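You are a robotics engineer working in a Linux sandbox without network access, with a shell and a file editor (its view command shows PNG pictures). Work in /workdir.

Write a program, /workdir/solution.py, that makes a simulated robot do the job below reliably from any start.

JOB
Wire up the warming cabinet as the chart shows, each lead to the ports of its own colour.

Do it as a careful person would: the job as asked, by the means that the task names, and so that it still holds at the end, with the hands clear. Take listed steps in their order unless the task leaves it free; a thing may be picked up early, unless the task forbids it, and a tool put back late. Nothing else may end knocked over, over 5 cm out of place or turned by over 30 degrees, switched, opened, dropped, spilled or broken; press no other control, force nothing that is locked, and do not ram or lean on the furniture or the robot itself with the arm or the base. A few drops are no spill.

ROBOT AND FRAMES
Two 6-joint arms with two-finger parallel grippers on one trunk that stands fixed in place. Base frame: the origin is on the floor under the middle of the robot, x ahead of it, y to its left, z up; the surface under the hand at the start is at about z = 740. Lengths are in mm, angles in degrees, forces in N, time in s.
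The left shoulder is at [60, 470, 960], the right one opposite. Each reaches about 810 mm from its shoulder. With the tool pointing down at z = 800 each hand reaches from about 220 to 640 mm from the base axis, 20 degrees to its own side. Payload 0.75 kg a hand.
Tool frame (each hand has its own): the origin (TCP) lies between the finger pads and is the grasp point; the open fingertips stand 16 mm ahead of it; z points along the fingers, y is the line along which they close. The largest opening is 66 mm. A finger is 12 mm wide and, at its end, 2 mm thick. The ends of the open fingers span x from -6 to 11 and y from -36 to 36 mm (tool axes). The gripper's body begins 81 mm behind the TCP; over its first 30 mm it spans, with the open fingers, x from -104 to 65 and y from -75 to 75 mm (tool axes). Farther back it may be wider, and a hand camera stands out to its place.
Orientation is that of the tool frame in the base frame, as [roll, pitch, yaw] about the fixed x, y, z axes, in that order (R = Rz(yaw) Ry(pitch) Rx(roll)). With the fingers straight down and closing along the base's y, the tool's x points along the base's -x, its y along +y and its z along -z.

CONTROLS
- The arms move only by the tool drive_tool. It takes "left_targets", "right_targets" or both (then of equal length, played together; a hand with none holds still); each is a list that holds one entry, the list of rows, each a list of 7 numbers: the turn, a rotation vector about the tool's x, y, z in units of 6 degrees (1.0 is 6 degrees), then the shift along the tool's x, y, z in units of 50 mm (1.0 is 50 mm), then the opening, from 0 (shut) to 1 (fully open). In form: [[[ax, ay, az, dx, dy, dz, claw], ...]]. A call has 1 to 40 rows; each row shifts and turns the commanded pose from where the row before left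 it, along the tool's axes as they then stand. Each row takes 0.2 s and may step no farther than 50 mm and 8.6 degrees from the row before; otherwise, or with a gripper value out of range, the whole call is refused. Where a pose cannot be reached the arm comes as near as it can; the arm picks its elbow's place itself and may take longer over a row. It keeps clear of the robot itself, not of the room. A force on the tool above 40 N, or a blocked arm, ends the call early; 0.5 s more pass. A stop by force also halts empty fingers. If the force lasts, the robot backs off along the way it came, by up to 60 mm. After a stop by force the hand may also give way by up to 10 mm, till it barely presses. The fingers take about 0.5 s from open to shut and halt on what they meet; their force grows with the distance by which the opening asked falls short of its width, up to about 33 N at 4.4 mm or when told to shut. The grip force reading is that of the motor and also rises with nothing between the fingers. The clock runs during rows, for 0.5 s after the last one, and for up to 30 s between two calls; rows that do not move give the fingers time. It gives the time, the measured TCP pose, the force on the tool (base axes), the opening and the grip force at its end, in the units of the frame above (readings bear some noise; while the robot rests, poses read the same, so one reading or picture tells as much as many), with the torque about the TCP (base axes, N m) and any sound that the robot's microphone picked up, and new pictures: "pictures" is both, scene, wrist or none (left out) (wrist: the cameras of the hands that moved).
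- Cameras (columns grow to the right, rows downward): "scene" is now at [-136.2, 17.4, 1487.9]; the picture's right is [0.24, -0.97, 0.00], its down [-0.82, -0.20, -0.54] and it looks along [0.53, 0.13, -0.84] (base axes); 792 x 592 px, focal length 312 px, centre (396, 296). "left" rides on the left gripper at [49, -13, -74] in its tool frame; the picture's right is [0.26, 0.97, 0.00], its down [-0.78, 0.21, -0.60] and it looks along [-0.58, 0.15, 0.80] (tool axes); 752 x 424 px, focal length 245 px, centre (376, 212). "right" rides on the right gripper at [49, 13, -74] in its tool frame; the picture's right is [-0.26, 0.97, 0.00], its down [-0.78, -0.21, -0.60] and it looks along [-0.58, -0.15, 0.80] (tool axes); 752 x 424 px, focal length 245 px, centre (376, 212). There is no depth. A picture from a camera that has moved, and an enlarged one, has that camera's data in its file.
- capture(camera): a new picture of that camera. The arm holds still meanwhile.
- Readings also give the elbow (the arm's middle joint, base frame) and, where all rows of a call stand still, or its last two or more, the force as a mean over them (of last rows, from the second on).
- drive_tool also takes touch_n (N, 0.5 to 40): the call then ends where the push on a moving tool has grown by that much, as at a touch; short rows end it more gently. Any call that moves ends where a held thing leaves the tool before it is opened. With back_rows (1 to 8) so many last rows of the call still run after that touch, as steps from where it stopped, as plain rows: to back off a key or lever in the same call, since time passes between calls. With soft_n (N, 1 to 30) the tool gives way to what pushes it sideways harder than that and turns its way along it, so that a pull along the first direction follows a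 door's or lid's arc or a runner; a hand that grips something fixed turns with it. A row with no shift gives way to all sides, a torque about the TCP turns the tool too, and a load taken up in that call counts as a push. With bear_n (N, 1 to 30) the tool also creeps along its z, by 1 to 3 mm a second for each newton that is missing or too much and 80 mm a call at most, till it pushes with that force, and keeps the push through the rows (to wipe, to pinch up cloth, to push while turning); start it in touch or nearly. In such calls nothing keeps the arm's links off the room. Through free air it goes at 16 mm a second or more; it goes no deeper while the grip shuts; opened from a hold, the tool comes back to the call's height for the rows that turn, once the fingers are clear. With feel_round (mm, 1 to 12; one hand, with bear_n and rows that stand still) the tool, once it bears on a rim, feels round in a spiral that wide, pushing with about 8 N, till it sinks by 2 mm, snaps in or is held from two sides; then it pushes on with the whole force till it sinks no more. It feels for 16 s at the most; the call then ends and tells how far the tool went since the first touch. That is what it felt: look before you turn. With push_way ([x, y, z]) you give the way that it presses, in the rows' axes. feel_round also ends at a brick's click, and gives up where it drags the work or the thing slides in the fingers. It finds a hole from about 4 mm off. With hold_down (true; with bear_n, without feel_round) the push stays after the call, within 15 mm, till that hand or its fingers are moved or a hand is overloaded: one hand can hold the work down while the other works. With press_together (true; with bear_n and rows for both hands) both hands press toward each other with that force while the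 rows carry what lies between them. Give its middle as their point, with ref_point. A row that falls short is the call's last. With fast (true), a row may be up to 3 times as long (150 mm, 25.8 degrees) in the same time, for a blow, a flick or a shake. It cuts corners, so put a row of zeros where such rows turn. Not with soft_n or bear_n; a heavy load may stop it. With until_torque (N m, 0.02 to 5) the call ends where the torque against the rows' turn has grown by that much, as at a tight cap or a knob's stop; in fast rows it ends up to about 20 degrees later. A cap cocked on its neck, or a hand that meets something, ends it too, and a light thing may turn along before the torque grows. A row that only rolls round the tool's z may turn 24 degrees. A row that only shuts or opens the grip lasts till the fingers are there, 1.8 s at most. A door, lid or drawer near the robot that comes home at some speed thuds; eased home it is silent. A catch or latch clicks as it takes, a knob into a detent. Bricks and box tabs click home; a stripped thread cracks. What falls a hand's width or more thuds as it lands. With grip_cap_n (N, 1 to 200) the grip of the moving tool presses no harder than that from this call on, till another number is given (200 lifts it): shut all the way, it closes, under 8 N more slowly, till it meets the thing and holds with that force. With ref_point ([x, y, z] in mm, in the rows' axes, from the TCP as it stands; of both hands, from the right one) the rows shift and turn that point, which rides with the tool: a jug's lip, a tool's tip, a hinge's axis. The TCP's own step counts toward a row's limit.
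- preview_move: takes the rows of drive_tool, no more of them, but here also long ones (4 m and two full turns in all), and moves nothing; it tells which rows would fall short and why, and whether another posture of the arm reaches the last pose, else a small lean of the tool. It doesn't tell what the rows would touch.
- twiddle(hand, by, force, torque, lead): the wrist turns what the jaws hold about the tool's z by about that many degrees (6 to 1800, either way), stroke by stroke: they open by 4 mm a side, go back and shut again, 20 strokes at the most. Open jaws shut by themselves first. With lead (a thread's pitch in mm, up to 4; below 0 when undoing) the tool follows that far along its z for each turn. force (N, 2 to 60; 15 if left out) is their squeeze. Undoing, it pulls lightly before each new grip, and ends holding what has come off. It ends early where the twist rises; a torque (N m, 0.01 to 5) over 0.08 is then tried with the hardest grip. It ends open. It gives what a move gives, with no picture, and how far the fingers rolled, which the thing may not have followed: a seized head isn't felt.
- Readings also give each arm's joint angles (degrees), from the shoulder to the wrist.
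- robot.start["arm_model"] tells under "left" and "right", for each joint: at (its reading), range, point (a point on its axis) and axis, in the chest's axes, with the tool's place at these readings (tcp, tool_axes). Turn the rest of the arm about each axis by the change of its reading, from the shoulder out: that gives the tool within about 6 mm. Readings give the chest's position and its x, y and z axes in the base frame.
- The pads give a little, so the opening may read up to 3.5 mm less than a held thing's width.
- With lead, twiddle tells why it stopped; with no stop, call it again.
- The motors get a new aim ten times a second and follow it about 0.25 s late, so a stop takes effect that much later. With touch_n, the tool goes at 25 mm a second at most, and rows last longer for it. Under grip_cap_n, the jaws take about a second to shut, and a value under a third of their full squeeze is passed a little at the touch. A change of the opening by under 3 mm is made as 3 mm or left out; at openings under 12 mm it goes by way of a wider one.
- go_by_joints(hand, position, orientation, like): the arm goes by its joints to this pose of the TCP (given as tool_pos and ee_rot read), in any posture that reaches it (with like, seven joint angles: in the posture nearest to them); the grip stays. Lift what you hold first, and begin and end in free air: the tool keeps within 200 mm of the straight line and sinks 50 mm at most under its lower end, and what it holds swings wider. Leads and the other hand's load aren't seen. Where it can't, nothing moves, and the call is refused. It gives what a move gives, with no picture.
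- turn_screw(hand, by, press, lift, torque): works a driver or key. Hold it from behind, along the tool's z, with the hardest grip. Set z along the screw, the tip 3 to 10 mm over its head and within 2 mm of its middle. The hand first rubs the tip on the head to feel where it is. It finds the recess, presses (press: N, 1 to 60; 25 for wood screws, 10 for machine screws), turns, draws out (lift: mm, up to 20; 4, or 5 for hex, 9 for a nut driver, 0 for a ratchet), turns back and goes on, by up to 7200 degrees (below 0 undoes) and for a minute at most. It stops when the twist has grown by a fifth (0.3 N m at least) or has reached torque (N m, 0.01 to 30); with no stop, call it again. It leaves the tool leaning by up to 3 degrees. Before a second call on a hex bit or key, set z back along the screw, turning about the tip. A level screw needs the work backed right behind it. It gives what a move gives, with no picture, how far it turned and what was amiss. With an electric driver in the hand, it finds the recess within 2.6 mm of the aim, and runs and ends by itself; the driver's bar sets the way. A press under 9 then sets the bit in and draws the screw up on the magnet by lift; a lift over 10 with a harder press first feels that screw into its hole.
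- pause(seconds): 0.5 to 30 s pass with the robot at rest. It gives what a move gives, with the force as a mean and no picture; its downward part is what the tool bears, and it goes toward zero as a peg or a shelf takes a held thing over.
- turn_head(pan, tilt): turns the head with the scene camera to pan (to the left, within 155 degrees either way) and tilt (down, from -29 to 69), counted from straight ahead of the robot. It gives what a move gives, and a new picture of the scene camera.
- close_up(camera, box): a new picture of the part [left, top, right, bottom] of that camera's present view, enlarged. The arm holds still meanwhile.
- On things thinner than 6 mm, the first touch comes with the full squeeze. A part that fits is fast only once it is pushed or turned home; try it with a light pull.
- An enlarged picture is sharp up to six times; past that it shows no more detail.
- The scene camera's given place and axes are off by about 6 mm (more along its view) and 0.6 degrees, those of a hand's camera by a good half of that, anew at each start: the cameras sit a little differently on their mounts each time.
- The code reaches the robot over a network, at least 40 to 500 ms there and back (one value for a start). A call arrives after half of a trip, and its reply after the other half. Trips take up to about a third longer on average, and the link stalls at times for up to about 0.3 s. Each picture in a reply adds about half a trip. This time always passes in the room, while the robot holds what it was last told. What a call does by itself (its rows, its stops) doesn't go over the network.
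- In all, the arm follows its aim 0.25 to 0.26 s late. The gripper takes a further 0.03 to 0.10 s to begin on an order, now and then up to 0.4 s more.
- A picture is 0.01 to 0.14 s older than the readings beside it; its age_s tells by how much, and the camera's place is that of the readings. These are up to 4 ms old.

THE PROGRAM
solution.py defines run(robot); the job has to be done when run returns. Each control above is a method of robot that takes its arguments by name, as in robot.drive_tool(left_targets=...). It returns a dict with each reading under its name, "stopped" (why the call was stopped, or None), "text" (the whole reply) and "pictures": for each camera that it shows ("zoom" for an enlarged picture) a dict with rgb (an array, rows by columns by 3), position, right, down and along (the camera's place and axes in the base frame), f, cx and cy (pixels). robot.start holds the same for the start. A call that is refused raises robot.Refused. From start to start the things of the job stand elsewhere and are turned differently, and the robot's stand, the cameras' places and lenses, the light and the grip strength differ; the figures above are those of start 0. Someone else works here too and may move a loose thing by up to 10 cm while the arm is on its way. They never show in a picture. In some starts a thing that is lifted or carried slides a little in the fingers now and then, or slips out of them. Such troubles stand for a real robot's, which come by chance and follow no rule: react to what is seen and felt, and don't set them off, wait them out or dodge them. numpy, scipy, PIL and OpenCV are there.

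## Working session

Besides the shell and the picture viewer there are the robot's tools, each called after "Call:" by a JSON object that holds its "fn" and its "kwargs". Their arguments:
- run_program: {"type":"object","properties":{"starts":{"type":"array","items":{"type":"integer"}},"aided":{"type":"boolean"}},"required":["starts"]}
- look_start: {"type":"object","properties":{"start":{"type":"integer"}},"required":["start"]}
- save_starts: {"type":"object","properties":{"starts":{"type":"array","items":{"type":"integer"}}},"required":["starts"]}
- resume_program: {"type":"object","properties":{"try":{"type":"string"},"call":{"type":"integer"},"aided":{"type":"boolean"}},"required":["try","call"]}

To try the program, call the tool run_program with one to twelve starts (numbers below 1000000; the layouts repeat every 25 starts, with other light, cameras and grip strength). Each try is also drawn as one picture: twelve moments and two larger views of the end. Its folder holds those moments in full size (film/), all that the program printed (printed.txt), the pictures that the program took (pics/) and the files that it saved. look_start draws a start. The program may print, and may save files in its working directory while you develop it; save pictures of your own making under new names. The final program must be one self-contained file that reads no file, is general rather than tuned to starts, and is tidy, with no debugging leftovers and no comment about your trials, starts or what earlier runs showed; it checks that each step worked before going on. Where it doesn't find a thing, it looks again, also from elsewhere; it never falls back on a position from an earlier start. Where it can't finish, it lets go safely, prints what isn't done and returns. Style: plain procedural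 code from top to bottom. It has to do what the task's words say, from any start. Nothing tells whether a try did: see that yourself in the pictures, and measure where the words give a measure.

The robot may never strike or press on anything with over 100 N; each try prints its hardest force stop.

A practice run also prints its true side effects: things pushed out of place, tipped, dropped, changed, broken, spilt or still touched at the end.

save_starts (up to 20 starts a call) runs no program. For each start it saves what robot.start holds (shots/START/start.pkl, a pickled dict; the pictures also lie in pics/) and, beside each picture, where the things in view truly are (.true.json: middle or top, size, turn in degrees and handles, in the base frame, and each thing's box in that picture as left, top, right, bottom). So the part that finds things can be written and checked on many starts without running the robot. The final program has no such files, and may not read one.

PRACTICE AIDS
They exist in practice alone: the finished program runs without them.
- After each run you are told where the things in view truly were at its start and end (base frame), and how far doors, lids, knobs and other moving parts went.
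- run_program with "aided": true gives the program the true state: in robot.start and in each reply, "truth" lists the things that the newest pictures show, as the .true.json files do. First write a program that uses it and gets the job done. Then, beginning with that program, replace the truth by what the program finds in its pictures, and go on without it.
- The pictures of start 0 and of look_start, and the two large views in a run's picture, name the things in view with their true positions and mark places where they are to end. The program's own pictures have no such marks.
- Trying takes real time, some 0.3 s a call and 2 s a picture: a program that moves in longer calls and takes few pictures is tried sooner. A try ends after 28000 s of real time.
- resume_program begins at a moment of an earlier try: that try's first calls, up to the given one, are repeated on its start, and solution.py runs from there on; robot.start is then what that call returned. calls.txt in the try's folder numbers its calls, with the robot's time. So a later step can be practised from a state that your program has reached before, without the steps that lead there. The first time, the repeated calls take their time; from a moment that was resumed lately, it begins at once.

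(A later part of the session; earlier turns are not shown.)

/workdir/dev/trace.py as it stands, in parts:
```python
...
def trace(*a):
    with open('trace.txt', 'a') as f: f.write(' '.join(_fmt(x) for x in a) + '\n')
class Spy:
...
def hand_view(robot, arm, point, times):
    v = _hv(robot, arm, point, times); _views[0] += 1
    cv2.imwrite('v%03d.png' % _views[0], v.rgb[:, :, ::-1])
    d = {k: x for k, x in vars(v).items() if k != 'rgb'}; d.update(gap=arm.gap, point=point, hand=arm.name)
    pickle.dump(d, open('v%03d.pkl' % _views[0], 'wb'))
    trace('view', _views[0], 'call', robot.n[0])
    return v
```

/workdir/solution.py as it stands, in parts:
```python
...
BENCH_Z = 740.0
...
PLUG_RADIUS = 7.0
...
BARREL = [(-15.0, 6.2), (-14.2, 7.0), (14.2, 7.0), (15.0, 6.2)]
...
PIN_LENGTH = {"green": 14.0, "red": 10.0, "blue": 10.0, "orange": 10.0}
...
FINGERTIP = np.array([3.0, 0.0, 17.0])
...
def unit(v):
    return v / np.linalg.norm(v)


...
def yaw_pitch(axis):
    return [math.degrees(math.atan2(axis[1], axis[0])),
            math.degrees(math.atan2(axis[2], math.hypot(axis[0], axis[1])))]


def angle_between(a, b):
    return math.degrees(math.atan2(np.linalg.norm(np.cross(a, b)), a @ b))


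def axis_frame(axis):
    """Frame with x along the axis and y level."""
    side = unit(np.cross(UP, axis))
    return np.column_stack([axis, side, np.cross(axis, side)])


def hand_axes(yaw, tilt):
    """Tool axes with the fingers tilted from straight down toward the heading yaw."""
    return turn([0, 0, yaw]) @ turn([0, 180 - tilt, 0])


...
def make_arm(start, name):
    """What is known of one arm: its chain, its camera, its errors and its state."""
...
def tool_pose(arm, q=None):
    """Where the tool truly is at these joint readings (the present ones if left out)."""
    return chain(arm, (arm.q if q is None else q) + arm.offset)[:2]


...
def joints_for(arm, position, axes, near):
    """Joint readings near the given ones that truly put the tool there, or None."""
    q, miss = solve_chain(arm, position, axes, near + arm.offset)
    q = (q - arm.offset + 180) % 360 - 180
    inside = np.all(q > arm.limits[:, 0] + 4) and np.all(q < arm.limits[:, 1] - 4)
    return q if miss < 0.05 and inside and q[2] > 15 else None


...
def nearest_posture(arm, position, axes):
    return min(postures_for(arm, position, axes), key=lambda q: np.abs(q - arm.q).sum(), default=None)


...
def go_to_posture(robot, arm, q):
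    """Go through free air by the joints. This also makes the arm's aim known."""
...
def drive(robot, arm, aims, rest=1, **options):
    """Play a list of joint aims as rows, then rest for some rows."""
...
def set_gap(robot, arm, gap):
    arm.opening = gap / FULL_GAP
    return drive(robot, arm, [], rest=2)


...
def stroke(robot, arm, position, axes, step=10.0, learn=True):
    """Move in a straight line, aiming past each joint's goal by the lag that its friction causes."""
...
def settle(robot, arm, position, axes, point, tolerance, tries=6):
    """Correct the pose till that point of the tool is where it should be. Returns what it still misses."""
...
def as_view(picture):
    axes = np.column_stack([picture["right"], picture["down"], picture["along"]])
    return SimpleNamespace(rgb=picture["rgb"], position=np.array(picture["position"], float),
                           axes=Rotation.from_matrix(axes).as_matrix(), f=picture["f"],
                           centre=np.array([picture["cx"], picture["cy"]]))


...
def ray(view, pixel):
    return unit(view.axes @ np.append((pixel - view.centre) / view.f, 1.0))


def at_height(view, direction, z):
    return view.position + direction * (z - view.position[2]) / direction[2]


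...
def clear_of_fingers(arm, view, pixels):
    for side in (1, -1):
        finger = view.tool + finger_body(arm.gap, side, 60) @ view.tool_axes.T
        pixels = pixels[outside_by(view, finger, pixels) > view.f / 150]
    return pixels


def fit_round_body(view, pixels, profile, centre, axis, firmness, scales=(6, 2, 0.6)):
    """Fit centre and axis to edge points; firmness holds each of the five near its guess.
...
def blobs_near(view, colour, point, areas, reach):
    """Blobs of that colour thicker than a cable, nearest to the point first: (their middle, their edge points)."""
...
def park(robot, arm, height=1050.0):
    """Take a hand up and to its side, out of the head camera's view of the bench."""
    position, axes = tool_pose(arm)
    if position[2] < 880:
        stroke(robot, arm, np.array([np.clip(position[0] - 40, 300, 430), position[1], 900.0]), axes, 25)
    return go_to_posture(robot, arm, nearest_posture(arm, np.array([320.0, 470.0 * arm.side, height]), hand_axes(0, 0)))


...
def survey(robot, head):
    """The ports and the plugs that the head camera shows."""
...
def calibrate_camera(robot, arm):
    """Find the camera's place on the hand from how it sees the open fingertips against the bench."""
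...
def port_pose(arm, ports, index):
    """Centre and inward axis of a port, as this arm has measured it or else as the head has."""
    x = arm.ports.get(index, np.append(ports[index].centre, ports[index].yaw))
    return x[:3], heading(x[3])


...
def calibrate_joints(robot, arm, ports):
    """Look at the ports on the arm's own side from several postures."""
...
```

Call:
{"fn": "run_program", "kwargs": {"starts": [0]}}

```text
start 0: the program ran to its end; ended at 67 s after 52 calls; force stops 0; side effects: none; picture: runs/009_start0/film.png
truly, at the start (base frame, mm): red lead middle [343.0, 389.0, 743.0]; red plug middle [434.0, 474.0, 747.0], turned -87.0 degrees; red plug middle [442.0, 314.0, 747.0], turned -87.0 degrees; orange lead middle [257.0, 52.0, 742.0]; orange plug middle [414.0, 233.0, 747.0], turned -105.0 degrees; orange plug middle [306.0, -183.0, 747.0], turned -105.0 degrees; blue lead middle [288.0, -25.0, 743.0]; blue plug middle [374.0, 134.0, 747.0], turned -88.0 degrees; blue plug middle [388.0, -186.0, 747.0], turned -88.0 degrees; green lead middle [390.0, -30.0, 749.0]; green plug middle [432.0, 64.0, 747.0], turned -87.0 degrees
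truly, at the end (base frame, mm): red lead middle [343.0, 389.0, 743.0]; red plug middle [434.0, 474.0, 747.0], turned -87.0 degrees; red plug middle [442.0, 314.0, 747.0], turned -87.0 degrees; orange lead middle [257.0, 52.0, 742.0]; orange plug middle [414.0, 233.0, 747.0], turned -105.0 degrees; orange plug middle [306.0, -183.0, 747.0], turned -105.0 degrees; blue lead middle [288.0, -25.0, 743.0]; blue plug middle [374.0, 134.0, 747.0], turned -88.0 degrees; blue plug middle [388.0, -186.0, 747.0], turned -88.0 degrees; green lead middle [390.0, -30.0, 749.0]; green plug middle [432.0, 64.0, 747.0], turned -87.0 degrees
```

```bash
cd /workdir; R=$(ls -d runs/* | tail -1); echo $R; grep -v "^view" $R/trace.txt | cut -c1-260
```

```text
runs/009_start0
camera left [ 2.64 -3.01 -2.5 ] 1.00 0.70
camera right [-1.12 -1.97  3.45] 1.00 1.00
namespace(colour='red', centre=([494.77, 372.9 , 780.  ]), yaw=0.0, filled=False, tries=0)
namespace(colour='red', centre=([496.28, 218.25, 780.  ]), yaw=0.0, filled=False, tries=0)
namespace(colour='orange', centre=([496.68, 168.22, 780.  ]), yaw=0.0, filled=False, tries=0)
namespace(colour='blue', centre=([497.22, 118.25, 780.  ]), yaw=0.0, filled=False, tries=0)
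namespace(colour='green', centre=([497.85,  68.37, 780.  ]), yaw=0.0, filled=False, tries=0)
namespace(colour='orange', centre=([ 499.67, -141.8 ,  780.  ]), yaw=0.0, filled=False, tries=0)
namespace(colour='blue', centre=([ 500.25, -201.74,  780.  ]), yaw=0.0, filled=False, tries=0)
namespace(colour='green', centre=([435.15,  67.37, 747.  ]), axis=([1.  , 0.06, 0.  ]))
namespace(colour='red', centre=([435.01, 476.17, 747.  ]), axis=([0.99, 0.14, 0.  ]))
namespace(colour='red', centre=([445.38, 316.93, 747.  ]), axis=([1. , 0.1, 0. ]))
namespace(colour='blue', centre=([378.38, 136.23, 747.  ]), axis=([1.  , 0.07, 0.  ]))
namespace(colour='blue', centre=([ 395.06, -183.44,  747.  ]), axis=([1.  , 0.02, 0.  ]))
namespace(colour='orange', centre=([ 313.41, -181.87,  747.  ]), axis=([ 0.96, -0.28,  0.  ]))
namespace(colour='orange', centre=([417.77, 235.1 , 747.  ]), axis=([ 0.98, -0.2 ,  0.  ]))
ring 1 [490.94 224.61 774.43] [ 2.31 -2.96] 73.76
ring 2 [493.77 174.76 773.61] [ 2.18 -3.28] 74.18
offsets left [ 0.27 -0.12  0.18 -1.64 -2.34 -0.71] 2 0.22 {1: ([501.86, 216.77, 780.24,   0.08]), 2: ([502.72, 166.86, 779.99,   0.01])}
ring 1 [503.27 217.3  779.35] [-0.05 -0.51] 76.66
ring 2 [504.1  167.02 779.22] [ 0.14 -0.64] 73.69
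ring 3 [504.33 117.06 779.39] [ 0.13 -0.62] 71.53
offsets left [ 0.36  0.06 -0.09 -1.97 -2.42 -0.57] 5 0.32 {1: ([504.51, 215.69, 780.08,  -0.08]), 2: ([505.1 , 165.55, 779.93,  -0.06]), 3: ([505.26, 115.54, 779.89,  -0.04])}
ring 1 [504.46 215.2  780.79] [ 0.42 -0.08] 72.39
ring 2 [504.99 165.59 780.88] [ 0.06 -0.31] 76.29
offsets left [ 0.23  0.44 -0.64 -1.97 -2.31 -0.99] 7 0.34 {1: ([507.17, 214.46, 780.14,  -0.14]), 2: ([507.34, 164.51, 780.1 ,  -0.22]), 3: ([507.47, 114.39, 779.84,  -0.17])}
ring 0 [510.28 369.61 781.92] [-0.24  0.39] 81.22
offsets left [ 0.35  0.28 -0.33 -2.01 -2.46 -0.56] 8 0.37 {0: ([508.04, 369.72, 780.64,  -0.06]), 1: ([505.81, 214.87, 779.77,   0.03]), 2: ([506.19, 164.88, 779.82,  -0.05]), 3: ([506.4 , 114.96, 779.72,  -0.05])}
ring 1 [506.27 213.51 781.19] [-0.11  0.41] 82.55
ring 2 [507.16 163.75 781.34] [0.21 0.29] 81.12
ring 3 [507.65 113.79 781.61] [-0.09  0.11] 79.38
offsets left [ 0.76 -0.19  0.66 -1.83 -2.72  0.49] 11 0.62 {0: ([500.18, 371.05, 777.36,   0.19]), 1: ([499.63, 216.01, 777.96,   0.47]), 2: ([500.65, 166.1 , 778.3 ,   0.48]), 3: ([502.04, 116.09, 778.61,   0.31])}
ring 1 [499.1  215.98 778.45] [ 0.52 -0.55] 71.46
ring 2 [500.62 165.62 778.02] [ 0.6 -0.9] 70.86
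ring 3 [501.08 115.81 778.63] [ 0.67 -0.81] 67.98
offsets left [ 0.87 -0.17  0.62 -1.9  -2.69  0.83] 14 0.60 {0: ([500.28, 370.49, 777.58,   0.25]), 1: ([499.32, 215.51, 778.1 ,   0.61]), 2: ([500.46, 165.56, 778.48,   0.63]), 3: ([501.6 , 115.53, 778.87,   0.51])}
True
ring 5 [ 491.86 -142.29  780.13] [-1.83 -0.51] 71.62
offsets right [-0.1   0.15  0.02 -0.79 -0.41 -1.28] 1 0.13 {5: ([ 495.79, -141.88,  780.26,   -0.12])}
ring 5 [ 495.1  -144.4   785.08] [-0.42  0.36] 76.01
ring 6 [ 494.18 -204.32  783.51] [-0.7   0.74] 37.31
offsets right [ 0.07 -0.04 -0.01 -1.71  1.79 -1.41] 2 0.26 {5: ([ 491.31, -150.34,  780.71,    0.09])}
ring 5 [ 492.13 -150.73  781.32] [ 0.03 -0.69] 72.76
ring 6 [ 492.76 -211.1   781.26] [ 0.25 -0.76] 67.38
offsets right [ 0.26  0.01 -0.07 -1.77  1.58 -0.7 ] 4 0.29 {5: ([ 491.13, -148.82,  781.12,   -0.2 ]), 6: ([ 491.51, -209.23,  780.62,   -0.04])}
ring 5 [ 491.3  -148.98  780.63] [-0.38 -0.3 ] 82.76
ring 6 [ 492.08 -208.95  780.2 ] [ 0.09 -1.02] 79.78
offsets right [ 0.27 -0.02 -0.14 -1.78  1.64 -0.69] 6 0.34 {5: ([ 491.47, -148.7 ,  781.63,   -0.26]), 6: ([ 491.63, -208.75,  781.24,   -0.02])}
ring 3 [493.25 111.63 782.46] [-0.28 -0.4 ] 79.49
ring 4 [491.99  61.61 782.71] [-0.39  0.32] 80.75
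offsets right [ 0.27  0.22 -0.26 -1.77  1.66 -0.86] 8 0.33 {3: ([493.15, 111.76, 780.43,  -0.08]), 4: ([492.11,  61.74, 780.79,  -0.13]), 5: ([ 491.47, -148.42,  780.28,   -0.14]), 6: ([ 491.83, -208.47,  780.06,    0.07])}
ring 5 [ 491.65 -148.46  780.03] [-0.13 -0.22] 71.43
offsets right [ 0.26  0.21 -0.26 -1.76  1.66 -0.89] 9 0.32 {3: ([493.16, 111.76, 780.45,  -0.07]), 4: ([492.13,  61.73, 780.81,  -0.12]), 5: ([ 491.5 , -148.45,  780.26,   -0.13]), 6: ([ 491.86, -208.5 ,  780.06,    0.07])}
True
```

```bash
cd /workdir; cat > src/g_pick.py <<'E'
# ----------------------------------------------------------- taking a plug

def grasp_pose(centre, axis, tilt):
    """Tool pose with the fingertips on both sides of a lying plug, just clear of the bench."""
    axes = hand_axes(yaw_pitch(axis)[0], tilt)
    lowest = centre[2] - PLUG_RADIUS + 0.8
    tip_z = lowest + 5 * math.sin(math.radians(tilt))
    grip = FINGERTIP - [0, 0, (centre[2] - tip_z) / math.cos(math.radians(tilt))]
    return centre - 2.0 * axis - axes @ grip, axes


def measure_lying_plug(robot, arm, colour, centre, axis, reach):
    """Centre and axis of the plug that lies near the expected place, or None."""
    view = hand_view(robot, arm, centre, 2.8)
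    for middle, pixels in blobs_near(view, colour, centre, (220, 900), reach):
        pixels = clear_of_fingers(arm, view, pixels)
        if len(pixels) < 30:
            continue
        guess = at_height(view, ray(view, middle), centre[2])
        at, way, agreeing = fit_round_body(view, pixels, BARREL, guess, axis, [0.01, 0.01, 0.05, 0.02, 0.3])
        trace("lying", at, yaw_pitch(way), agreeing)
        if agreeing > 45 and abs(at[2] - BENCH_Z - PLUG_RADIUS) < 12 and angle_between(way, axis) < 35:
            return at, way
    return None


E
cat > dev/t6.py <<'E'
def setup(robot, names=("left", "right")):
    arms = [make_arm(robot.start, name) for name in ("left", "right")]
    for arm in arms:
        if arm.name in names: calibrate_camera(robot, arm)
        park(robot, arm)
    head = as_view(robot.turn_head(pan=0, tilt=52)["pictures"]["scene"])
    ports, plugs, masks = survey(robot, head)
    ports.sort(key=lambda p: -p.centre[1])
    for arm in arms:
        if arm.name in names: calibrate_joints(robot, arm, ports); park(robot, arm)
    return arms, ports, plugs
def truth(arm, colour):
    return [(t['centre'], t['yaw'], t['tilt']) for t in arm.reply.get('truth', {}).get('things', []) if t['name'] == colour + ' plug'] if isinstance(arm.reply.get('truth'), dict) else [(t['centre'], t['yaw'], t['tilt']) for t in arm.reply.get('truth', []) if t['name'] == colour + ' plug']
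def run(robot):
    robot = Spy(robot)
    arms, ports, plugs = setup(robot, ("left",))
    arm = arms[0]
    for colour, index, tilt in (("green", 4, 30), ("orange", 2, 40), ("blue", 3, 22)):
        plug = max((p for p in plugs if p.colour == colour), key=lambda p: p.centre[1])
        p, R = grasp_pose(plug.centre, plug.axis, tilt)
        go_to_posture(robot, arm, nearest_posture(arm, p + [0, 0, 120], R))
        set_gap(robot, arm, 66)
        stroke(robot, arm, p + [0, 0, 45], R, 20)
        c, a = measure_lying_plug(robot, arm, colour, plug.centre, plug.axis, 25)
        p, R = grasp_pose(c, a, tilt)
        set_gap(robot, arm, 26)
        trace('pre', settle(robot, arm, p + [0, 0, 18], R, FINGERTIP, 1.5), arm.q)
        trace('at', settle(robot, arm, p, R, FINGERTIP, 0.8), arm.force)
        hand_view(robot, arm, c, 2.8)
        set_gap(robot, arm, 0)
        trace('gap', arm.gap, arm.reply['left_finger_force'])
        pp, RR = tool_pose(arm); ct, at = RR.T @ (c - pp), RR.T @ a
        stroke(robot, arm, p + [0, 0, 40], R)
        pc, pa = port_pose(arm, ports, index)
        def inhand():
            pp, RR = tool_pose(arm)
            v = hand_view(robot, arm, pp + RR @ ct, 3.5)
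            middle, px = blobs_near(v, colour, pp + RR @ ct, (150, 1500), 20)[0]
            px = clear_of_fingers(arm, v, px)
            c2, a2, ag = fit_round_body(v, px, BARREL, v.tool + v.tool_axes @ ct, v.tool_axes @ at, [.05, .05, .05, .05, .05])
            c2, a2 = v.tool_axes.T @ (c2 - v.tool), v.tool_axes.T @ a2
            trace('inhand', c2, yaw_pitch(-a2), ag, 'was', ct, yaw_pitch(-at))
            return c2, a2
        ct, at = inhand()
        def goal(gap):
            F = np.column_stack([at, unit(np.cross(at, np.cross([0, 1, 0], at))), np.cross(at, unit(np.cross(at, np.cross([0, 1, 0], at))))])
            R = axis_frame(pa) @ F.T
            return pc - (gap + 15 + PIN_LENGTH[colour]) * pa - R @ ct, R
        p, R = goal(25)
        go_to_posture(robot, arm, nearest_posture(arm, p, R))
        trace('q', arm.q)
        ct, at = inhand()
        tip = ct + at * (15 + PIN_LENGTH[colour])
        trace('stand', settle(robot, arm, *goal(12), tip, 1.0))
        ct, at = inhand()
        trace('near', settle(robot, arm, *goal(3), tip, 0.5))
        inhand()
        for gap in (0, -3, -6, -9, -12, -15, -18, -21, -24, -27, -30):
            q0 = joints_for(arm, *goal(gap + 3), arm.q); q1 = joints_for(arm, *goal(gap), arm.q)
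            ok = drive(robot, arm, [arm.aim + q1 - q0])
            pp, RR = tool_pose(arm)
            trace(gap, 'tip', pp + RR @ tip - pc, yaw_pitch(RR @ at), 'F', arm.force, arm.gap)
            if gap in (-9, -18): inhand()
            if not ok or 'click' in arm.reply['text']: break
        inhand()
        stroke(robot, arm, *tool_pose(arm), learn=False)
        set_gap(robot, arm, 26)
        pp, RR = tool_pose(arm)
        stroke(robot, arm, pp + [-25, 0, 45], RR)
        set_gap(robot, arm, 66)
        hand_view(robot, arm, pc, 3)
        go_to_posture(robot, arm, nearest_posture(arm, pp + [-50, 0, 100], RR))
E
cat src/[a-g]_*.py dev/trace.py dev/t6.py > solution.py
```

```text
(no output)
```

Call:
{"fn": "run_program", "kwargs": {"starts": [0]}}

```text
start 0: the program crashed; ended at 58 s after 45 calls; force stops 0; side effects: wb green plug is still touched; picture: runs/010_start0/film.png
truly, at the start (base frame, mm): red lead middle [343.0, 389.0, 743.0]; red plug middle [434.0, 474.0, 747.0], turned -87.0 degrees; red plug middle [442.0, 314.0, 747.0], turned -87.0 degrees; orange lead middle [257.0, 52.0, 742.0]; orange plug middle [414.0, 233.0, 747.0], turned -105.0 degrees; orange plug middle [306.0, -183.0, 747.0], turned -105.0 degrees; blue lead middle [288.0, -25.0, 743.0]; blue plug middle [374.0, 134.0, 747.0], turned -88.0 degrees; blue plug middle [388.0, -186.0, 747.0], turned -88.0 degrees; green lead middle [390.0, -30.0, 749.0]; green plug middle [432.0, 64.0, 747.0], turned -87.0 degrees
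truly, at the end (base frame, mm): red lead middle [343.0, 389.0, 743.0]; red plug middle [434.0, 474.0, 747.0], turned -87.0 degrees; red plug middle [442.0, 314.0, 747.0], turned -87.0 degrees; orange lead middle [257.0, 52.0, 742.0]; orange plug middle [414.0, 233.0, 747.0], turned -105.0 degrees; orange plug middle [306.0, -183.0, 747.0], turned -105.0 degrees; blue lead middle [288.0, -25.0, 743.0]; blue plug middle [374.0, 134.0, 747.0], turned -88.0 degrees; blue plug middle [388.0, -186.0, 747.0], turned -88.0 degrees; green lead middle [390.0, -27.0, 759.0]; green plug middle [429.0, 68.0, 777.0], turned -87.0 degrees; wiring chart middle [730.0, 330.0, 873.0], turned -85.0 degrees
Traceback (most recent call last):
  File "solution.py", line 691, in run
    ct, at = inhand()
             ~~~~~~^^
  File "solution.py", line 685, in inhand
    middle, px = blobs_near(v, colour, pp + RR @ ct, (150, 1500), 20)[0]
                 ~~~~~~~~~~~~~~~~~~~~~~~~~~~~~~~~~~~~~~~~~~~~~~~~~~~~^^^
IndexError: list index out of range
```

```bash
cd /workdir; R=$(ls -d runs/* | tail -1); echo $R; sed -n '/^lying/,$p' $R/trace.txt | sed 's/^view \([0-9]*\).*/v\1/' | cut -c1-200
```

```text
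runs/010_start0
lying [438.26  63.5  746.35] [ 3.44 -3.67] 66.30
pre [-0.52  0.03 -0.76] [ 55.73  45.21  81.04 -36.39  46.83  85.47]
at [ 0.06  1.24 -0.93] [ 1.4 -5.1  7.7]
v9
gap 12.60 33.30
v10
```

```bash
cd /workdir && ls && wc -l src/*.py dev/*.py && cat src/a_head.py src/b_geo.py src/c_move.py
```

```text
dev
pics
runs
shots
solution.py
src
start0
   42 src/a_head.py
  125 src/b_geo.py
   99 src/c_move.py
  155 src/d_vis.py
   68 src/e_survey.py
  104 src/f_cal.py
   26 src/g_pick.py
   11 dev/an1.py
   17 dev/an2.py
   32 dev/an3.py
   55 dev/an4.py
   33 dev/an5.py
   53 dev/base.py
   13 dev/cat.py
   26 dev/geo.py
   27 dev/kin.py
   24 dev/kin_body.py
   12 dev/mont.py
   26 dev/t1.py
   26 dev/t2.py
   40 dev/t3.py
   20 dev/t4.py
   11 dev/t5.py
   72 dev/t6.py
    9 dev/tr.py
   28 dev/trace.py
   57 dev/vis0.py
 1211 total
"""Wire up the warming cabinet: push every plug into a port of its own colour.

The head camera finds the ports and the loose plugs. Each arm then calibrates
its camera on its own fingertips and its joints on the ports. Plug by plug, a
hand measures the plug, takes it, lines it up with its port, pushes it home
and checks that it is seated. Lengths are in mm, angles in degrees.
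"""
import math
from types import SimpleNamespace

import cv2
import numpy as np
from scipy.ndimage import gaussian_filter1d
from scipy.optimize import least_squares
from scipy.spatial.transform import Rotation

# The bench and the things on it.
BENCH_Z = 740.0
PORT_HEIGHT = 40.0
RING_RADIUS = 13.1
PLUG_RADIUS = 7.0
PLUG_HALF = 15.0
BARREL = [(-15.0, 6.2), (-14.2, 7.0), (14.2, 7.0), (15.0, 6.2)]
RING = [(0.0, RING_RADIUS)]
PIN_LENGTH = {"green": 14.0, "red": 10.0, "blue": 10.0, "orange": 10.0}
PORT_COUNT = {"green": 1, "red": 2, "blue": 2, "orange": 2}
# Middle hue, hue tolerance and least saturation.
HUES = {"green": (135, 30, 0.36), "red": (351, 15, 0.45),
        "blue": (218, 18, 0.42), "orange": (24, 12, 0.58)}

# The robot.
JOINTS = [0, 1, 3, 4, 5, 6]
FULL_GAP = 66.0
FINGERTIP = np.array([3.0, 0.0, 17.0])
UP = np.array([0.0, 0.0, 1.0])

# The map of the bench: its far left corner, its size in pixels, mm a pixel.
MAP_CORNER = np.array([700.0, 620.0])
MAP_SIZE = (2480, 1020)
MAP_STEP = 0.5


# ---------------------------------------------------------------- geometry

def unit(v):
    return v / np.linalg.norm(v)


def turn(vector):
    """Rotation matrix of a rotation vector in degrees."""
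    return cv2.Rodrigues(np.radians(np.asarray(vector, float)))[0]


def turn_vector(matrix):
    return Rotation.from_matrix(matrix).as_rotvec(degrees=True)


def heading(yaw, pitch=0.0):
    yaw, pitch = math.radians(yaw), math.radians(pitch)
    return np.array([math.cos(yaw) * math.cos(pitch), math.sin(yaw) * math.cos(pitch), math.sin(pitch)])


def yaw_pitch(axis):
    return [math.degrees(math.atan2(axis[1], axis[0])),
            math.degrees(math.atan2(axis[2], math.hypot(axis[0], axis[1])))]


def angle_between(a, b):
    return math.degrees(math.atan2(np.linalg.norm(np.cross(a, b)), a @ b))


def axis_frame(axis):
    """Frame with x along the axis and y level."""
    side = unit(np.cross(UP, axis))
    return np.column_stack([axis, side, np.cross(axis, side)])


def hand_axes(yaw, tilt):
    """Tool axes with the fingers tilted from straight down toward the heading yaw."""
    return turn([0, 0, yaw]) @ turn([0, 180 - tilt, 0])


def robust_fit(residuals, guess, scales):
    """Least squares that heeds outliers less and less."""
    for scale in scales:
        guess = least_squares(residuals, guess, loss="cauchy", f_scale=scale, max_nfev=25).x
    return guess


# -------------------------------------------------------------- kinematics

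def make_arm(start, name):
    """What is known of one arm: its chain, its camera, its errors and its state."""
    model = start["arm_model"][name]
    chest, chest_axes = np.array(start["chest position"]), np.array(start["chest axes"]).T
    arm = SimpleNamespace(
        name=name, side=1 if name == "left" else -1,
        zero=np.array(model["at"])[JOINTS], limits=np.array(model["range"])[JOINTS],
        points=np.array(model["point"])[JOINTS] @ chest_axes.T + chest,
        axes=[unit(chest_axes @ model["axis"][j]) for j in JOINTS],
        tcp=chest_axes @ model["tcp"] + chest,
        tool=Rotation.from_matrix(chest_axes @ np.array(model["tool_axes"]).T).as_matrix(),
        offset=np.zeros(6), sightings=[], ports={}, opening=1.0, aim=None,
        lag={1: np.array([0.1, -0.3, 0.15, 0.3, 0.3, 0.1]), -1: np.array([-0.2, -2.0, -0.6, -0.4, -0.5, -0.15])})
    take_readings(arm, start)
    camera = as_view(start["pictures"][name])
    position, axes, _ = chain(arm, arm.q)
    arm.camera = SimpleNamespace(position=axes.T @ (camera.position - position), axes=axes.T @ camera.axes,
                                 f=camera.f, centre=camera.centre)
    arm.given_camera = arm.camera.position.copy()
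    return arm


def chain(arm, q):
    """Tool position, tool axes and Jacobian (per degree) for these joint angles."""
    axes, shift, hinges, pivots = np.eye(3), np.zeros(3), [], []
    for axis, point, angle in zip(arm.axes, arm.points, q - arm.zero):
        hinges.append(axes @ axis)
        pivots.append(axes @ point + shift)
        axes = axes @ turn(axis * angle)
        shift = pivots[-1] - axes @ point
    position = axes @ arm.tcp + shift
    hinges = np.array(hinges)
    return position, axes @ arm.tool, np.vstack([np.radians(np.cross(hinges, position - pivots)).T, hinges.T])


def tool_pose(arm, q=None):
    """Where the tool truly is at these joint readings (the present ones if left out)."""
    return chain(arm, (arm.q if q is None else q) + arm.offset)[:2]


def solve_chain(arm, position, axes, q):
    """Joint angles near q that give the pose, and how far they miss it."""
    for _ in range(40):
        at, at_axes, jacobian = chain(arm, q)
        miss = np.r_[position - at, turn_vector(axes @ at_axes.T)]
        if np.abs(miss).max() < 1e-3:
            break
        step = np.linalg.solve(jacobian.T @ jacobian + 1e-5 * np.eye(6), jacobian.T @ miss)
        q = q + step * min(1.0, 15.0 / np.abs(step).max())
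    return q, np.abs(miss).max()


def joints_for(arm, position, axes, near):
    """Joint readings near the given ones that truly put the tool there, or None."""
    q, miss = solve_chain(arm, position, axes, near + arm.offset)
    q = (q - arm.offset + 180) % 360 - 180
    inside = np.all(q > arm.limits[:, 0] + 4) and np.all(q < arm.limits[:, 1] - 4)
    return q if miss < 0.05 and inside and q[2] > 15 else None


def postures_for(arm, position, axes):
    """The postures, with the wrist bent either way, that put the tool there."""
    wrist = position - 200 * axes[:, 2] - arm.points[1]
    swing = -arm.side * math.degrees(math.atan2(wrist[1], wrist[0]))
    for roll in (0, 90, -90):
        q = joints_for(arm, position, axes, np.array([swing, 20.0, 100.0, roll, 40.0, swing - roll]))
        if q is not None:
            flipped = joints_for(arm, position, axes, q * [1, 1, 1, 1, -1, 1] + [0, 0, 0, 180, 0, 180])
            return [q] if flipped is None else [q, flipped]
    return []


def nearest_posture(arm, position, axes):
    return min(postures_for(arm, position, axes), key=lambda q: np.abs(q - arm.q).sum(), default=None)


# ------------------------------------------------------------------ motion

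def take_readings(arm, reply):
    position = np.array(reply[arm.name + "_tool_pos"], float)
    axes = Rotation.from_euler("xyz", reply[arm.name + "_ee_rot"], degrees=True).as_matrix()
    arm.q = refine_joints(arm, np.array(reply[arm.name + "_joint angles"])[JOINTS], position, axes)
    arm.gap = reply[arm.name + "_finger_gap"]
    arm.force = np.array(reply[arm.name + "_wrist_force"], float)
    arm.reply = reply


def refine_joints(arm, q, position, axes):
    """Sharpen coarse joint readings with the finer reading of the tool's pose."""
    at, at_axes, jacobian = chain(arm, q)
    weights = np.array([1, 1, 1, 3, 3, 3])
    jacobian = jacobian * weights[:, None]
    miss = np.r_[position - at, turn_vector(axes @ at_axes.T)] * weights
    return q + np.linalg.solve(jacobian.T @ jacobian + 0.02 * np.eye(6), jacobian.T @ miss)


def go_to_posture(robot, arm, q):
    """Go through free air by the joints. This also makes the arm's aim known."""
    aim = q + np.where(q > arm.q, arm.lag[1], arm.lag[-1])
    position, axes, _ = chain(arm, aim)
    before = arm.q
    reply = robot.go_by_joints(
        hand=arm.name, position=position.tolist(), like=np.insert(aim, 2, 0.0).tolist(),
        orientation=Rotation.from_matrix(axes).as_euler("xyz", degrees=True).tolist())
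    take_readings(arm, reply)
    arm.aim = None if reply["stopped"] else aim
    return not reply["stopped"]


def drive(robot, arm, aims, rest=1, **options):
    """Play a list of joint aims as rows, then rest for some rows."""
    position, axes, _ = chain(arm, arm.aim if arm.aim is not None else arm.q)
    rows = []
    for aim in aims:
        new_position, new_axes, _ = chain(arm, aim)
        rows.append([*(turn_vector(axes.T @ new_axes) / 6), *(axes.T @ (new_position - position) / 50), arm.opening])
        position, axes = new_position, new_axes
    rows += [[0, 0, 0, 0, 0, 0, arm.opening]] * rest
    reply = robot.drive_tool(**{arm.name + "_targets": [np.array(rows, float).tolist()]}, **options)
    take_readings(arm, reply)
    if reply["stopped"]:
        arm.aim = None
    elif aims and arm.aim is not None:
        arm.aim = aims[-1]
    return not reply["stopped"]


def set_gap(robot, arm, gap):
    arm.opening = gap / FULL_GAP
    return drive(robot, arm, [], rest=2)


def line_of_joints(arm, position, axes, step):
    """Joint readings along the straight way from the present pose, or None."""
    start, start_axes = tool_pose(arm)
    swing = turn_vector(axes @ start_axes.T)
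    count = min(36, math.ceil(max(np.linalg.norm(position - start) / step, np.linalg.norm(swing) / 4, 1)))
    path = [arm.q]
    for share in np.arange(1, count + 1) / count:
        path.append(joints_for(arm, start + share * (position - start), turn(share * swing) @ start_axes, path[-1]))
        if path[-1] is None:
            return None
    return path[1:]


def stroke(robot, arm, position, axes, step=10.0, learn=True):
    """Move in a straight line, aiming past each joint's goal by the lag that its friction causes."""
    path = line_of_joints(arm, position, axes, step)
    if path is None:
        return False
    if arm.aim is None:
        return drive(robot, arm, path)
    travel = path[-1] - arm.q
    moving = np.abs(travel) > [0.02, 0.02, 0.02, 0.08, 0.05, 0.15]
    lag = np.where(moving, np.where(travel > 0, arm.lag[1], arm.lag[-1]), arm.aim - path[-1])
    if not drive(robot, arm, [q + lag for q in path]):
        return False
    if learn:
        for way in (1, -1):
            arm.lag[way] += (moving & (travel * way > 0)) * 0.7 * np.clip(path[-1] - arm.q, -1, 1)
    return True


def settle(robot, arm, position, axes, point, tolerance, tries=6):
    """Correct the pose till that point of the tool is where it should be. Returns what it still misses."""
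    for attempt in range(tries + 1):
        at, at_axes = tool_pose(arm)
        miss = position + axes @ point - at - at_axes @ point
        if attempt == tries or (np.all(np.abs(miss) < tolerance)
                                and np.linalg.norm(turn_vector(axes @ at_axes.T)) < 1.2):
            return miss
        if not stroke(robot, arm, position, axes):
            return miss
```

```bash
cd /workdir && cat src/d_vis.py src/e_survey.py
```

```text
# ---------------------------------------------------------------- pictures

def as_view(picture):
    axes = np.column_stack([picture["right"], picture["down"], picture["along"]])
    return SimpleNamespace(rgb=picture["rgb"], position=np.array(picture["position"], float),
                           axes=Rotation.from_matrix(axes).as_matrix(), f=picture["f"],
                           centre=np.array([picture["cx"], picture["cy"]]))


def project(view, points):
    seen = (np.atleast_2d(points) - view.position) @ view.axes
    return view.centre + view.f * seen[:, :2] / np.maximum(seen[:, 2:], 1.0)


def ray(view, pixel):
    return unit(view.axes @ np.append((pixel - view.centre) / view.f, 1.0))


def at_height(view, direction, z):
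    return view.position + direction * (z - view.position[2]) / direction[2]


def enlarge(robot, name, camera, point, times):
    half = camera.centre / times
    middle = np.clip(project(camera, point)[0], half, 2 * camera.centre - half)
    reply = robot.close_up(camera=name, box=[*(middle - half).tolist(), *(middle + half).tolist()])
    return as_view(reply["pictures"]["zoom"])


def hand_view(robot, arm, point, times):
    """An enlarged picture around a point, with the hand camera's true place."""
    position, axes = tool_pose(arm)
    view = enlarge(robot, arm.name, arm.camera, axes.T @ (point - position), times)
    axes = view.axes @ arm.camera.axes.T
    arm.q = refine_joints(arm, arm.q, view.position - axes @ arm.given_camera, axes)
    place_view(arm, view, arm.q)
    return view


def place_view(arm, view, q):
    view.q = q
    view.tool, view.tool_axes = tool_pose(arm, q)
    view.position = view.tool + view.tool_axes @ arm.camera.position
    view.axes = view.tool_axes @ arm.camera.axes


def as_hsv(rgb):
    return cv2.cvtColor(cv2.GaussianBlur(rgb, (0, 0), 0.9).astype(np.float32) / 255, cv2.COLOR_RGB2HSV)


def colour_mask(hsv, colour):
    hue, tolerance, saturation = HUES[colour]
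    return ((np.abs((hsv[..., 0] - hue + 180) % 360 - 180) < tolerance) & (hsv[..., 1] > saturation)
            & (hsv[..., 1] * hsv[..., 2] > 0.07)).astype(np.uint8)


def disc(diameter):
    return cv2.getStructuringElement(cv2.MORPH_ELLIPSE, (int(diameter) | 1,) * 2)


def contours_of(mask, least_area):
    contours = cv2.findContours(mask, cv2.RETR_EXTERNAL, cv2.CHAIN_APPROX_NONE)[0]
    return [contour[:, 0] for contour in contours if cv2.contourArea(contour) > least_area]


def edge_points(view, contours):
    """Every third point of the contours, moved to the steepest change of colour across them."""
    picture = cv2.GaussianBlur(view.rgb.astype(np.float32), (0, 0), 0.6)
    across = np.arange(-4, 4.01, 0.25)
    found = [np.zeros((0, 2))]
    for contour in contours:
        points = gaussian_filter1d(contour.astype(float), 2.5, axis=0, mode="wrap")
        tangents = np.roll(points, -2, 0) - np.roll(points, 2, 0)
        normals = tangents[::3, ::-1] * [1, -1] / (np.linalg.norm(tangents[::3], axis=1)[:, None] + 1e-9)
        grid = (points[::3, None] + normals[:, None] * across[:, None]).astype(np.float32)
        profiles = cv2.remap(picture, grid[..., 0], grid[..., 1], cv2.INTER_LINEAR, borderMode=cv2.BORDER_REPLICATE)
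        contrast = profiles[:, -4:].mean(1) - profiles[:, :4].mean(1)
        slopes = np.maximum(np.diff(np.einsum("ijk,ik->ij", profiles, contrast)), 0)
        slopes = np.maximum(slopes - 0.4 * slopes.max(1, keepdims=True), 0)
        shifts = slopes @ (across[1:] - 0.125) / (slopes.sum(1) + 1e-9)
        found.append(points[::3] + normals * shifts[:, None] + 0.5)
    found = np.vstack(found)
    return found[np.all((found > 4) & (found < np.array(view.rgb.shape[1::-1]) - 4), axis=1)]


def round_body(centre, axis, profile):
    """Points on a body of revolution, given by pairs of place along the axis and radius."""
    angles = np.linspace(0, 2 * np.pi, 64, endpoint=False)
    circle = np.column_stack([np.cos(angles), np.sin(angles)]) @ axis_frame(axis)[:, 1:].T
    return np.vstack([centre + along * axis + radius * circle for along, radius in profile])


def finger_body(gap, side, length):
    """Corners of the last stretch of one finger, in tool axes."""
    return FINGERTIP + np.array([[x, side * (gap / 2 + y), -back] for back in (0, length)
                                 for x in (5 + 0.163 * back, -5 - 0.369 * back)
                                 for y in (0.104 * back, 1.75 + 0.532 * back)])


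def outline(view, body):
    pixels = project(view, body)
    return pixels[cv2.convexHull(pixels.astype(np.float32), returnPoints=False)[:, 0]]


def outside_by(view, body, pixels):
    """How many pixels the points lie outside the outline of a convex body."""
    corners = outline(view, body)
    normals = (np.roll(corners, -1, 0) - corners)[:, ::-1] * [1, -1]
    normals /= np.linalg.norm(normals, axis=1)[:, None] + 1e-12
    return (pixels @ normals.T - (normals * corners).sum(1)).max(1)


def clear_of_fingers(arm, view, pixels):
    for side in (1, -1):
        finger = view.tool + finger_body(arm.gap, side, 60) @ view.tool_axes.T
        pixels = pixels[outside_by(view, finger, pixels) > view.f / 150]
    return pixels


def fit_round_body(view, pixels, profile, centre, axis, firmness, scales=(6, 2, 0.6)):
    """Fit centre and axis to edge points; firmness holds each of the five near its guess.

    Also gives the length of outline, in mm, that the points agree with."""
    guess = np.r_[centre, yaw_pitch(axis)]

    def misses(x):
        return outside_by(view, round_body(x[:3], heading(*x[3:]), profile), pixels)

    def residuals(x):
        return np.r_[misses(x), np.tile((x - guess) * firmness / 4, 16)]

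    x = robust_fit(residuals, guess, scales)
    pixel_size = (x[:3] - view.position) @ view.axes[:, 2] / view.f
    return x[:3], heading(*x[3:]), np.sum(np.abs(misses(x)) < 1.0) * 3.3 * pixel_size


def blobs_near(view, colour, point, areas, reach):
    """Blobs of that colour thicker than a cable, nearest to the point first: (their middle, their edge points)."""
    scale = view.f / max((point - view.position) @ view.axes[:, 2], 1.0)
    mask = colour_mask(as_hsv(view.rgb), colour)
    filled = np.zeros_like(mask)
    cv2.drawContours(filled, contours_of(mask, 20 * scale ** 2), -1, 1, -1)
    thick = cv2.morphologyEx(filled, cv2.MORPH_OPEN, disc(7 * scale))
    expected = project(view, point)[0]
    found = []
    for contour in contours_of(thick, areas[0] * scale ** 2):
        middle = np.array([cv2.moments(contour)[key] for key in ("m10", "m01")]) / cv2.contourArea(contour)
        if cv2.contourArea(contour) < areas[1] * scale ** 2 and np.linalg.norm(middle - expected) < reach * scale:
            found.append((middle, contour))
    found.sort(key=lambda blob: np.linalg.norm(blob[0] - expected))
    edges = edge_points(view, contours_of(mask, 5 * scale ** 2))
    return [(middle, edges[[cv2.pointPolygonTest(contour, tuple(pixel), True) > -2 * scale for pixel in edges]])
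            for middle, contour in found if len(edges)]


# ------------------------------------------------ the bench, from the head

def park(robot, arm, height=1050.0):
    """Take a hand up and to its side, out of the head camera's view of the bench."""
    position, axes = tool_pose(arm)
    if position[2] < 880:
        stroke(robot, arm, np.array([np.clip(position[0] - 40, 300, 430), position[1], 900.0]), axes, 25)
    return go_to_posture(robot, arm, nearest_posture(arm, np.array([320.0, 470.0 * arm.side, height]), hand_axes(0, 0)))


def map_bench(robot, head):
    """Enlarged head pictures merged into a view from above, true at the height of a lying plug's axis."""
    bench = np.zeros((MAP_SIZE[1], MAP_SIZE[0], 3), np.uint8)
    corners = np.array([[0, 0], [MAP_SIZE[0], 0], MAP_SIZE, [0, MAP_SIZE[1]]], np.float32)
    for y in (380.0, -380.0, 0.0):
        view = enlarge(robot, "scene", head, np.array([390.0, y, BENCH_Z]), 1250 / head.f)
        pixels = project(view, [from_map(corner) for corner in corners]).astype(np.float32) - 0.5
        bench = cv2.warpPerspective(view.rgb, cv2.getPerspectiveTransform(pixels, corners), MAP_SIZE,
                                    dst=bench, borderMode=cv2.BORDER_TRANSPARENT)
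    return bench


def from_map(pixel):
    return np.append(MAP_CORNER - MAP_STEP * np.asarray(pixel)[::-1], BENCH_Z + PLUG_RADIUS)


def map_values(picture, points):
    pixels = np.rint((MAP_CORNER - np.atleast_2d(points)[:, :2]) / MAP_STEP).astype(int)
    return picture[np.clip(pixels[:, 0], 0, MAP_SIZE[1] - 1), np.clip(pixels[:, 1], 0, MAP_SIZE[0] - 1)]


def survey(robot, head):
    """The ports and the plugs that the head camera shows."""
    hsv = as_hsv(map_bench(robot, head))
    light = hsv[..., 2] / np.median(hsv[500:850, 700:1800, 2])
    masks = {colour: colour_mask(hsv, colour) for colour in HUES}
    ports, plugs = [], []
    for colour, mask in masks.items():
        closed = cv2.morphologyEx(mask, cv2.MORPH_CLOSE, disc(1.5 / MAP_STEP))
        for contour, links in zip(*all_contours(closed)):
            if links[3] >= 0 and cv2.contourArea(contour) < 90 / MAP_STEP ** 2:
                cv2.drawContours(closed, [contour], -1, 1, -1)
        thick = cv2.morphologyEx(closed, cv2.MORPH_OPEN, disc(9 / MAP_STEP))
        for contour in contours_of(thick, 200 / MAP_STEP ** 2):
            moments = cv2.moments(contour)
            if moments["m00"] > 900 / MAP_STEP ** 2:
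                continue
            centre = from_map([moments["m10"] / moments["m00"], moments["m01"] / moments["m00"]])
            rim = np.array([from_map(pixel) for pixel in contour[::3]])
            around = np.median(map_values(light, centre + 1.3 * (rim - centre)))
            if around < 0.5 and map_values(mask, centre)[0] == 0:
                place = at_height(head, centre - head.position, BENCH_Z + PORT_HEIGHT)
                ports.append(SimpleNamespace(colour=colour, centre=place, yaw=0.0, filled=False, tries=0))
            elif 0.4 < around < 1.35:
                yaw = 0.5 * math.degrees(math.atan2(2 * moments["mu11"], moments["mu02"] - moments["mu20"]))
                # The black boot marks the end that the cable leaves from.
                axis = max((heading(yaw), -heading(yaw)), key=lambda way: -np.mean(np.sort(map_values(
                    light, [centre - back * way + side * np.cross(UP, way)
                            for back in range(17, 27) for side in range(-5, 6)]))[:40]))
                plugs.append(SimpleNamespace(colour=colour, centre=centre, axis=axis))
    return ports, plugs, masks


def all_contours(mask):
    contours, links = cv2.findContours(mask, cv2.RETR_CCOMP, cv2.CHAIN_APPROX_SIMPLE)
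    return contours, [] if links is None else links[0]
```

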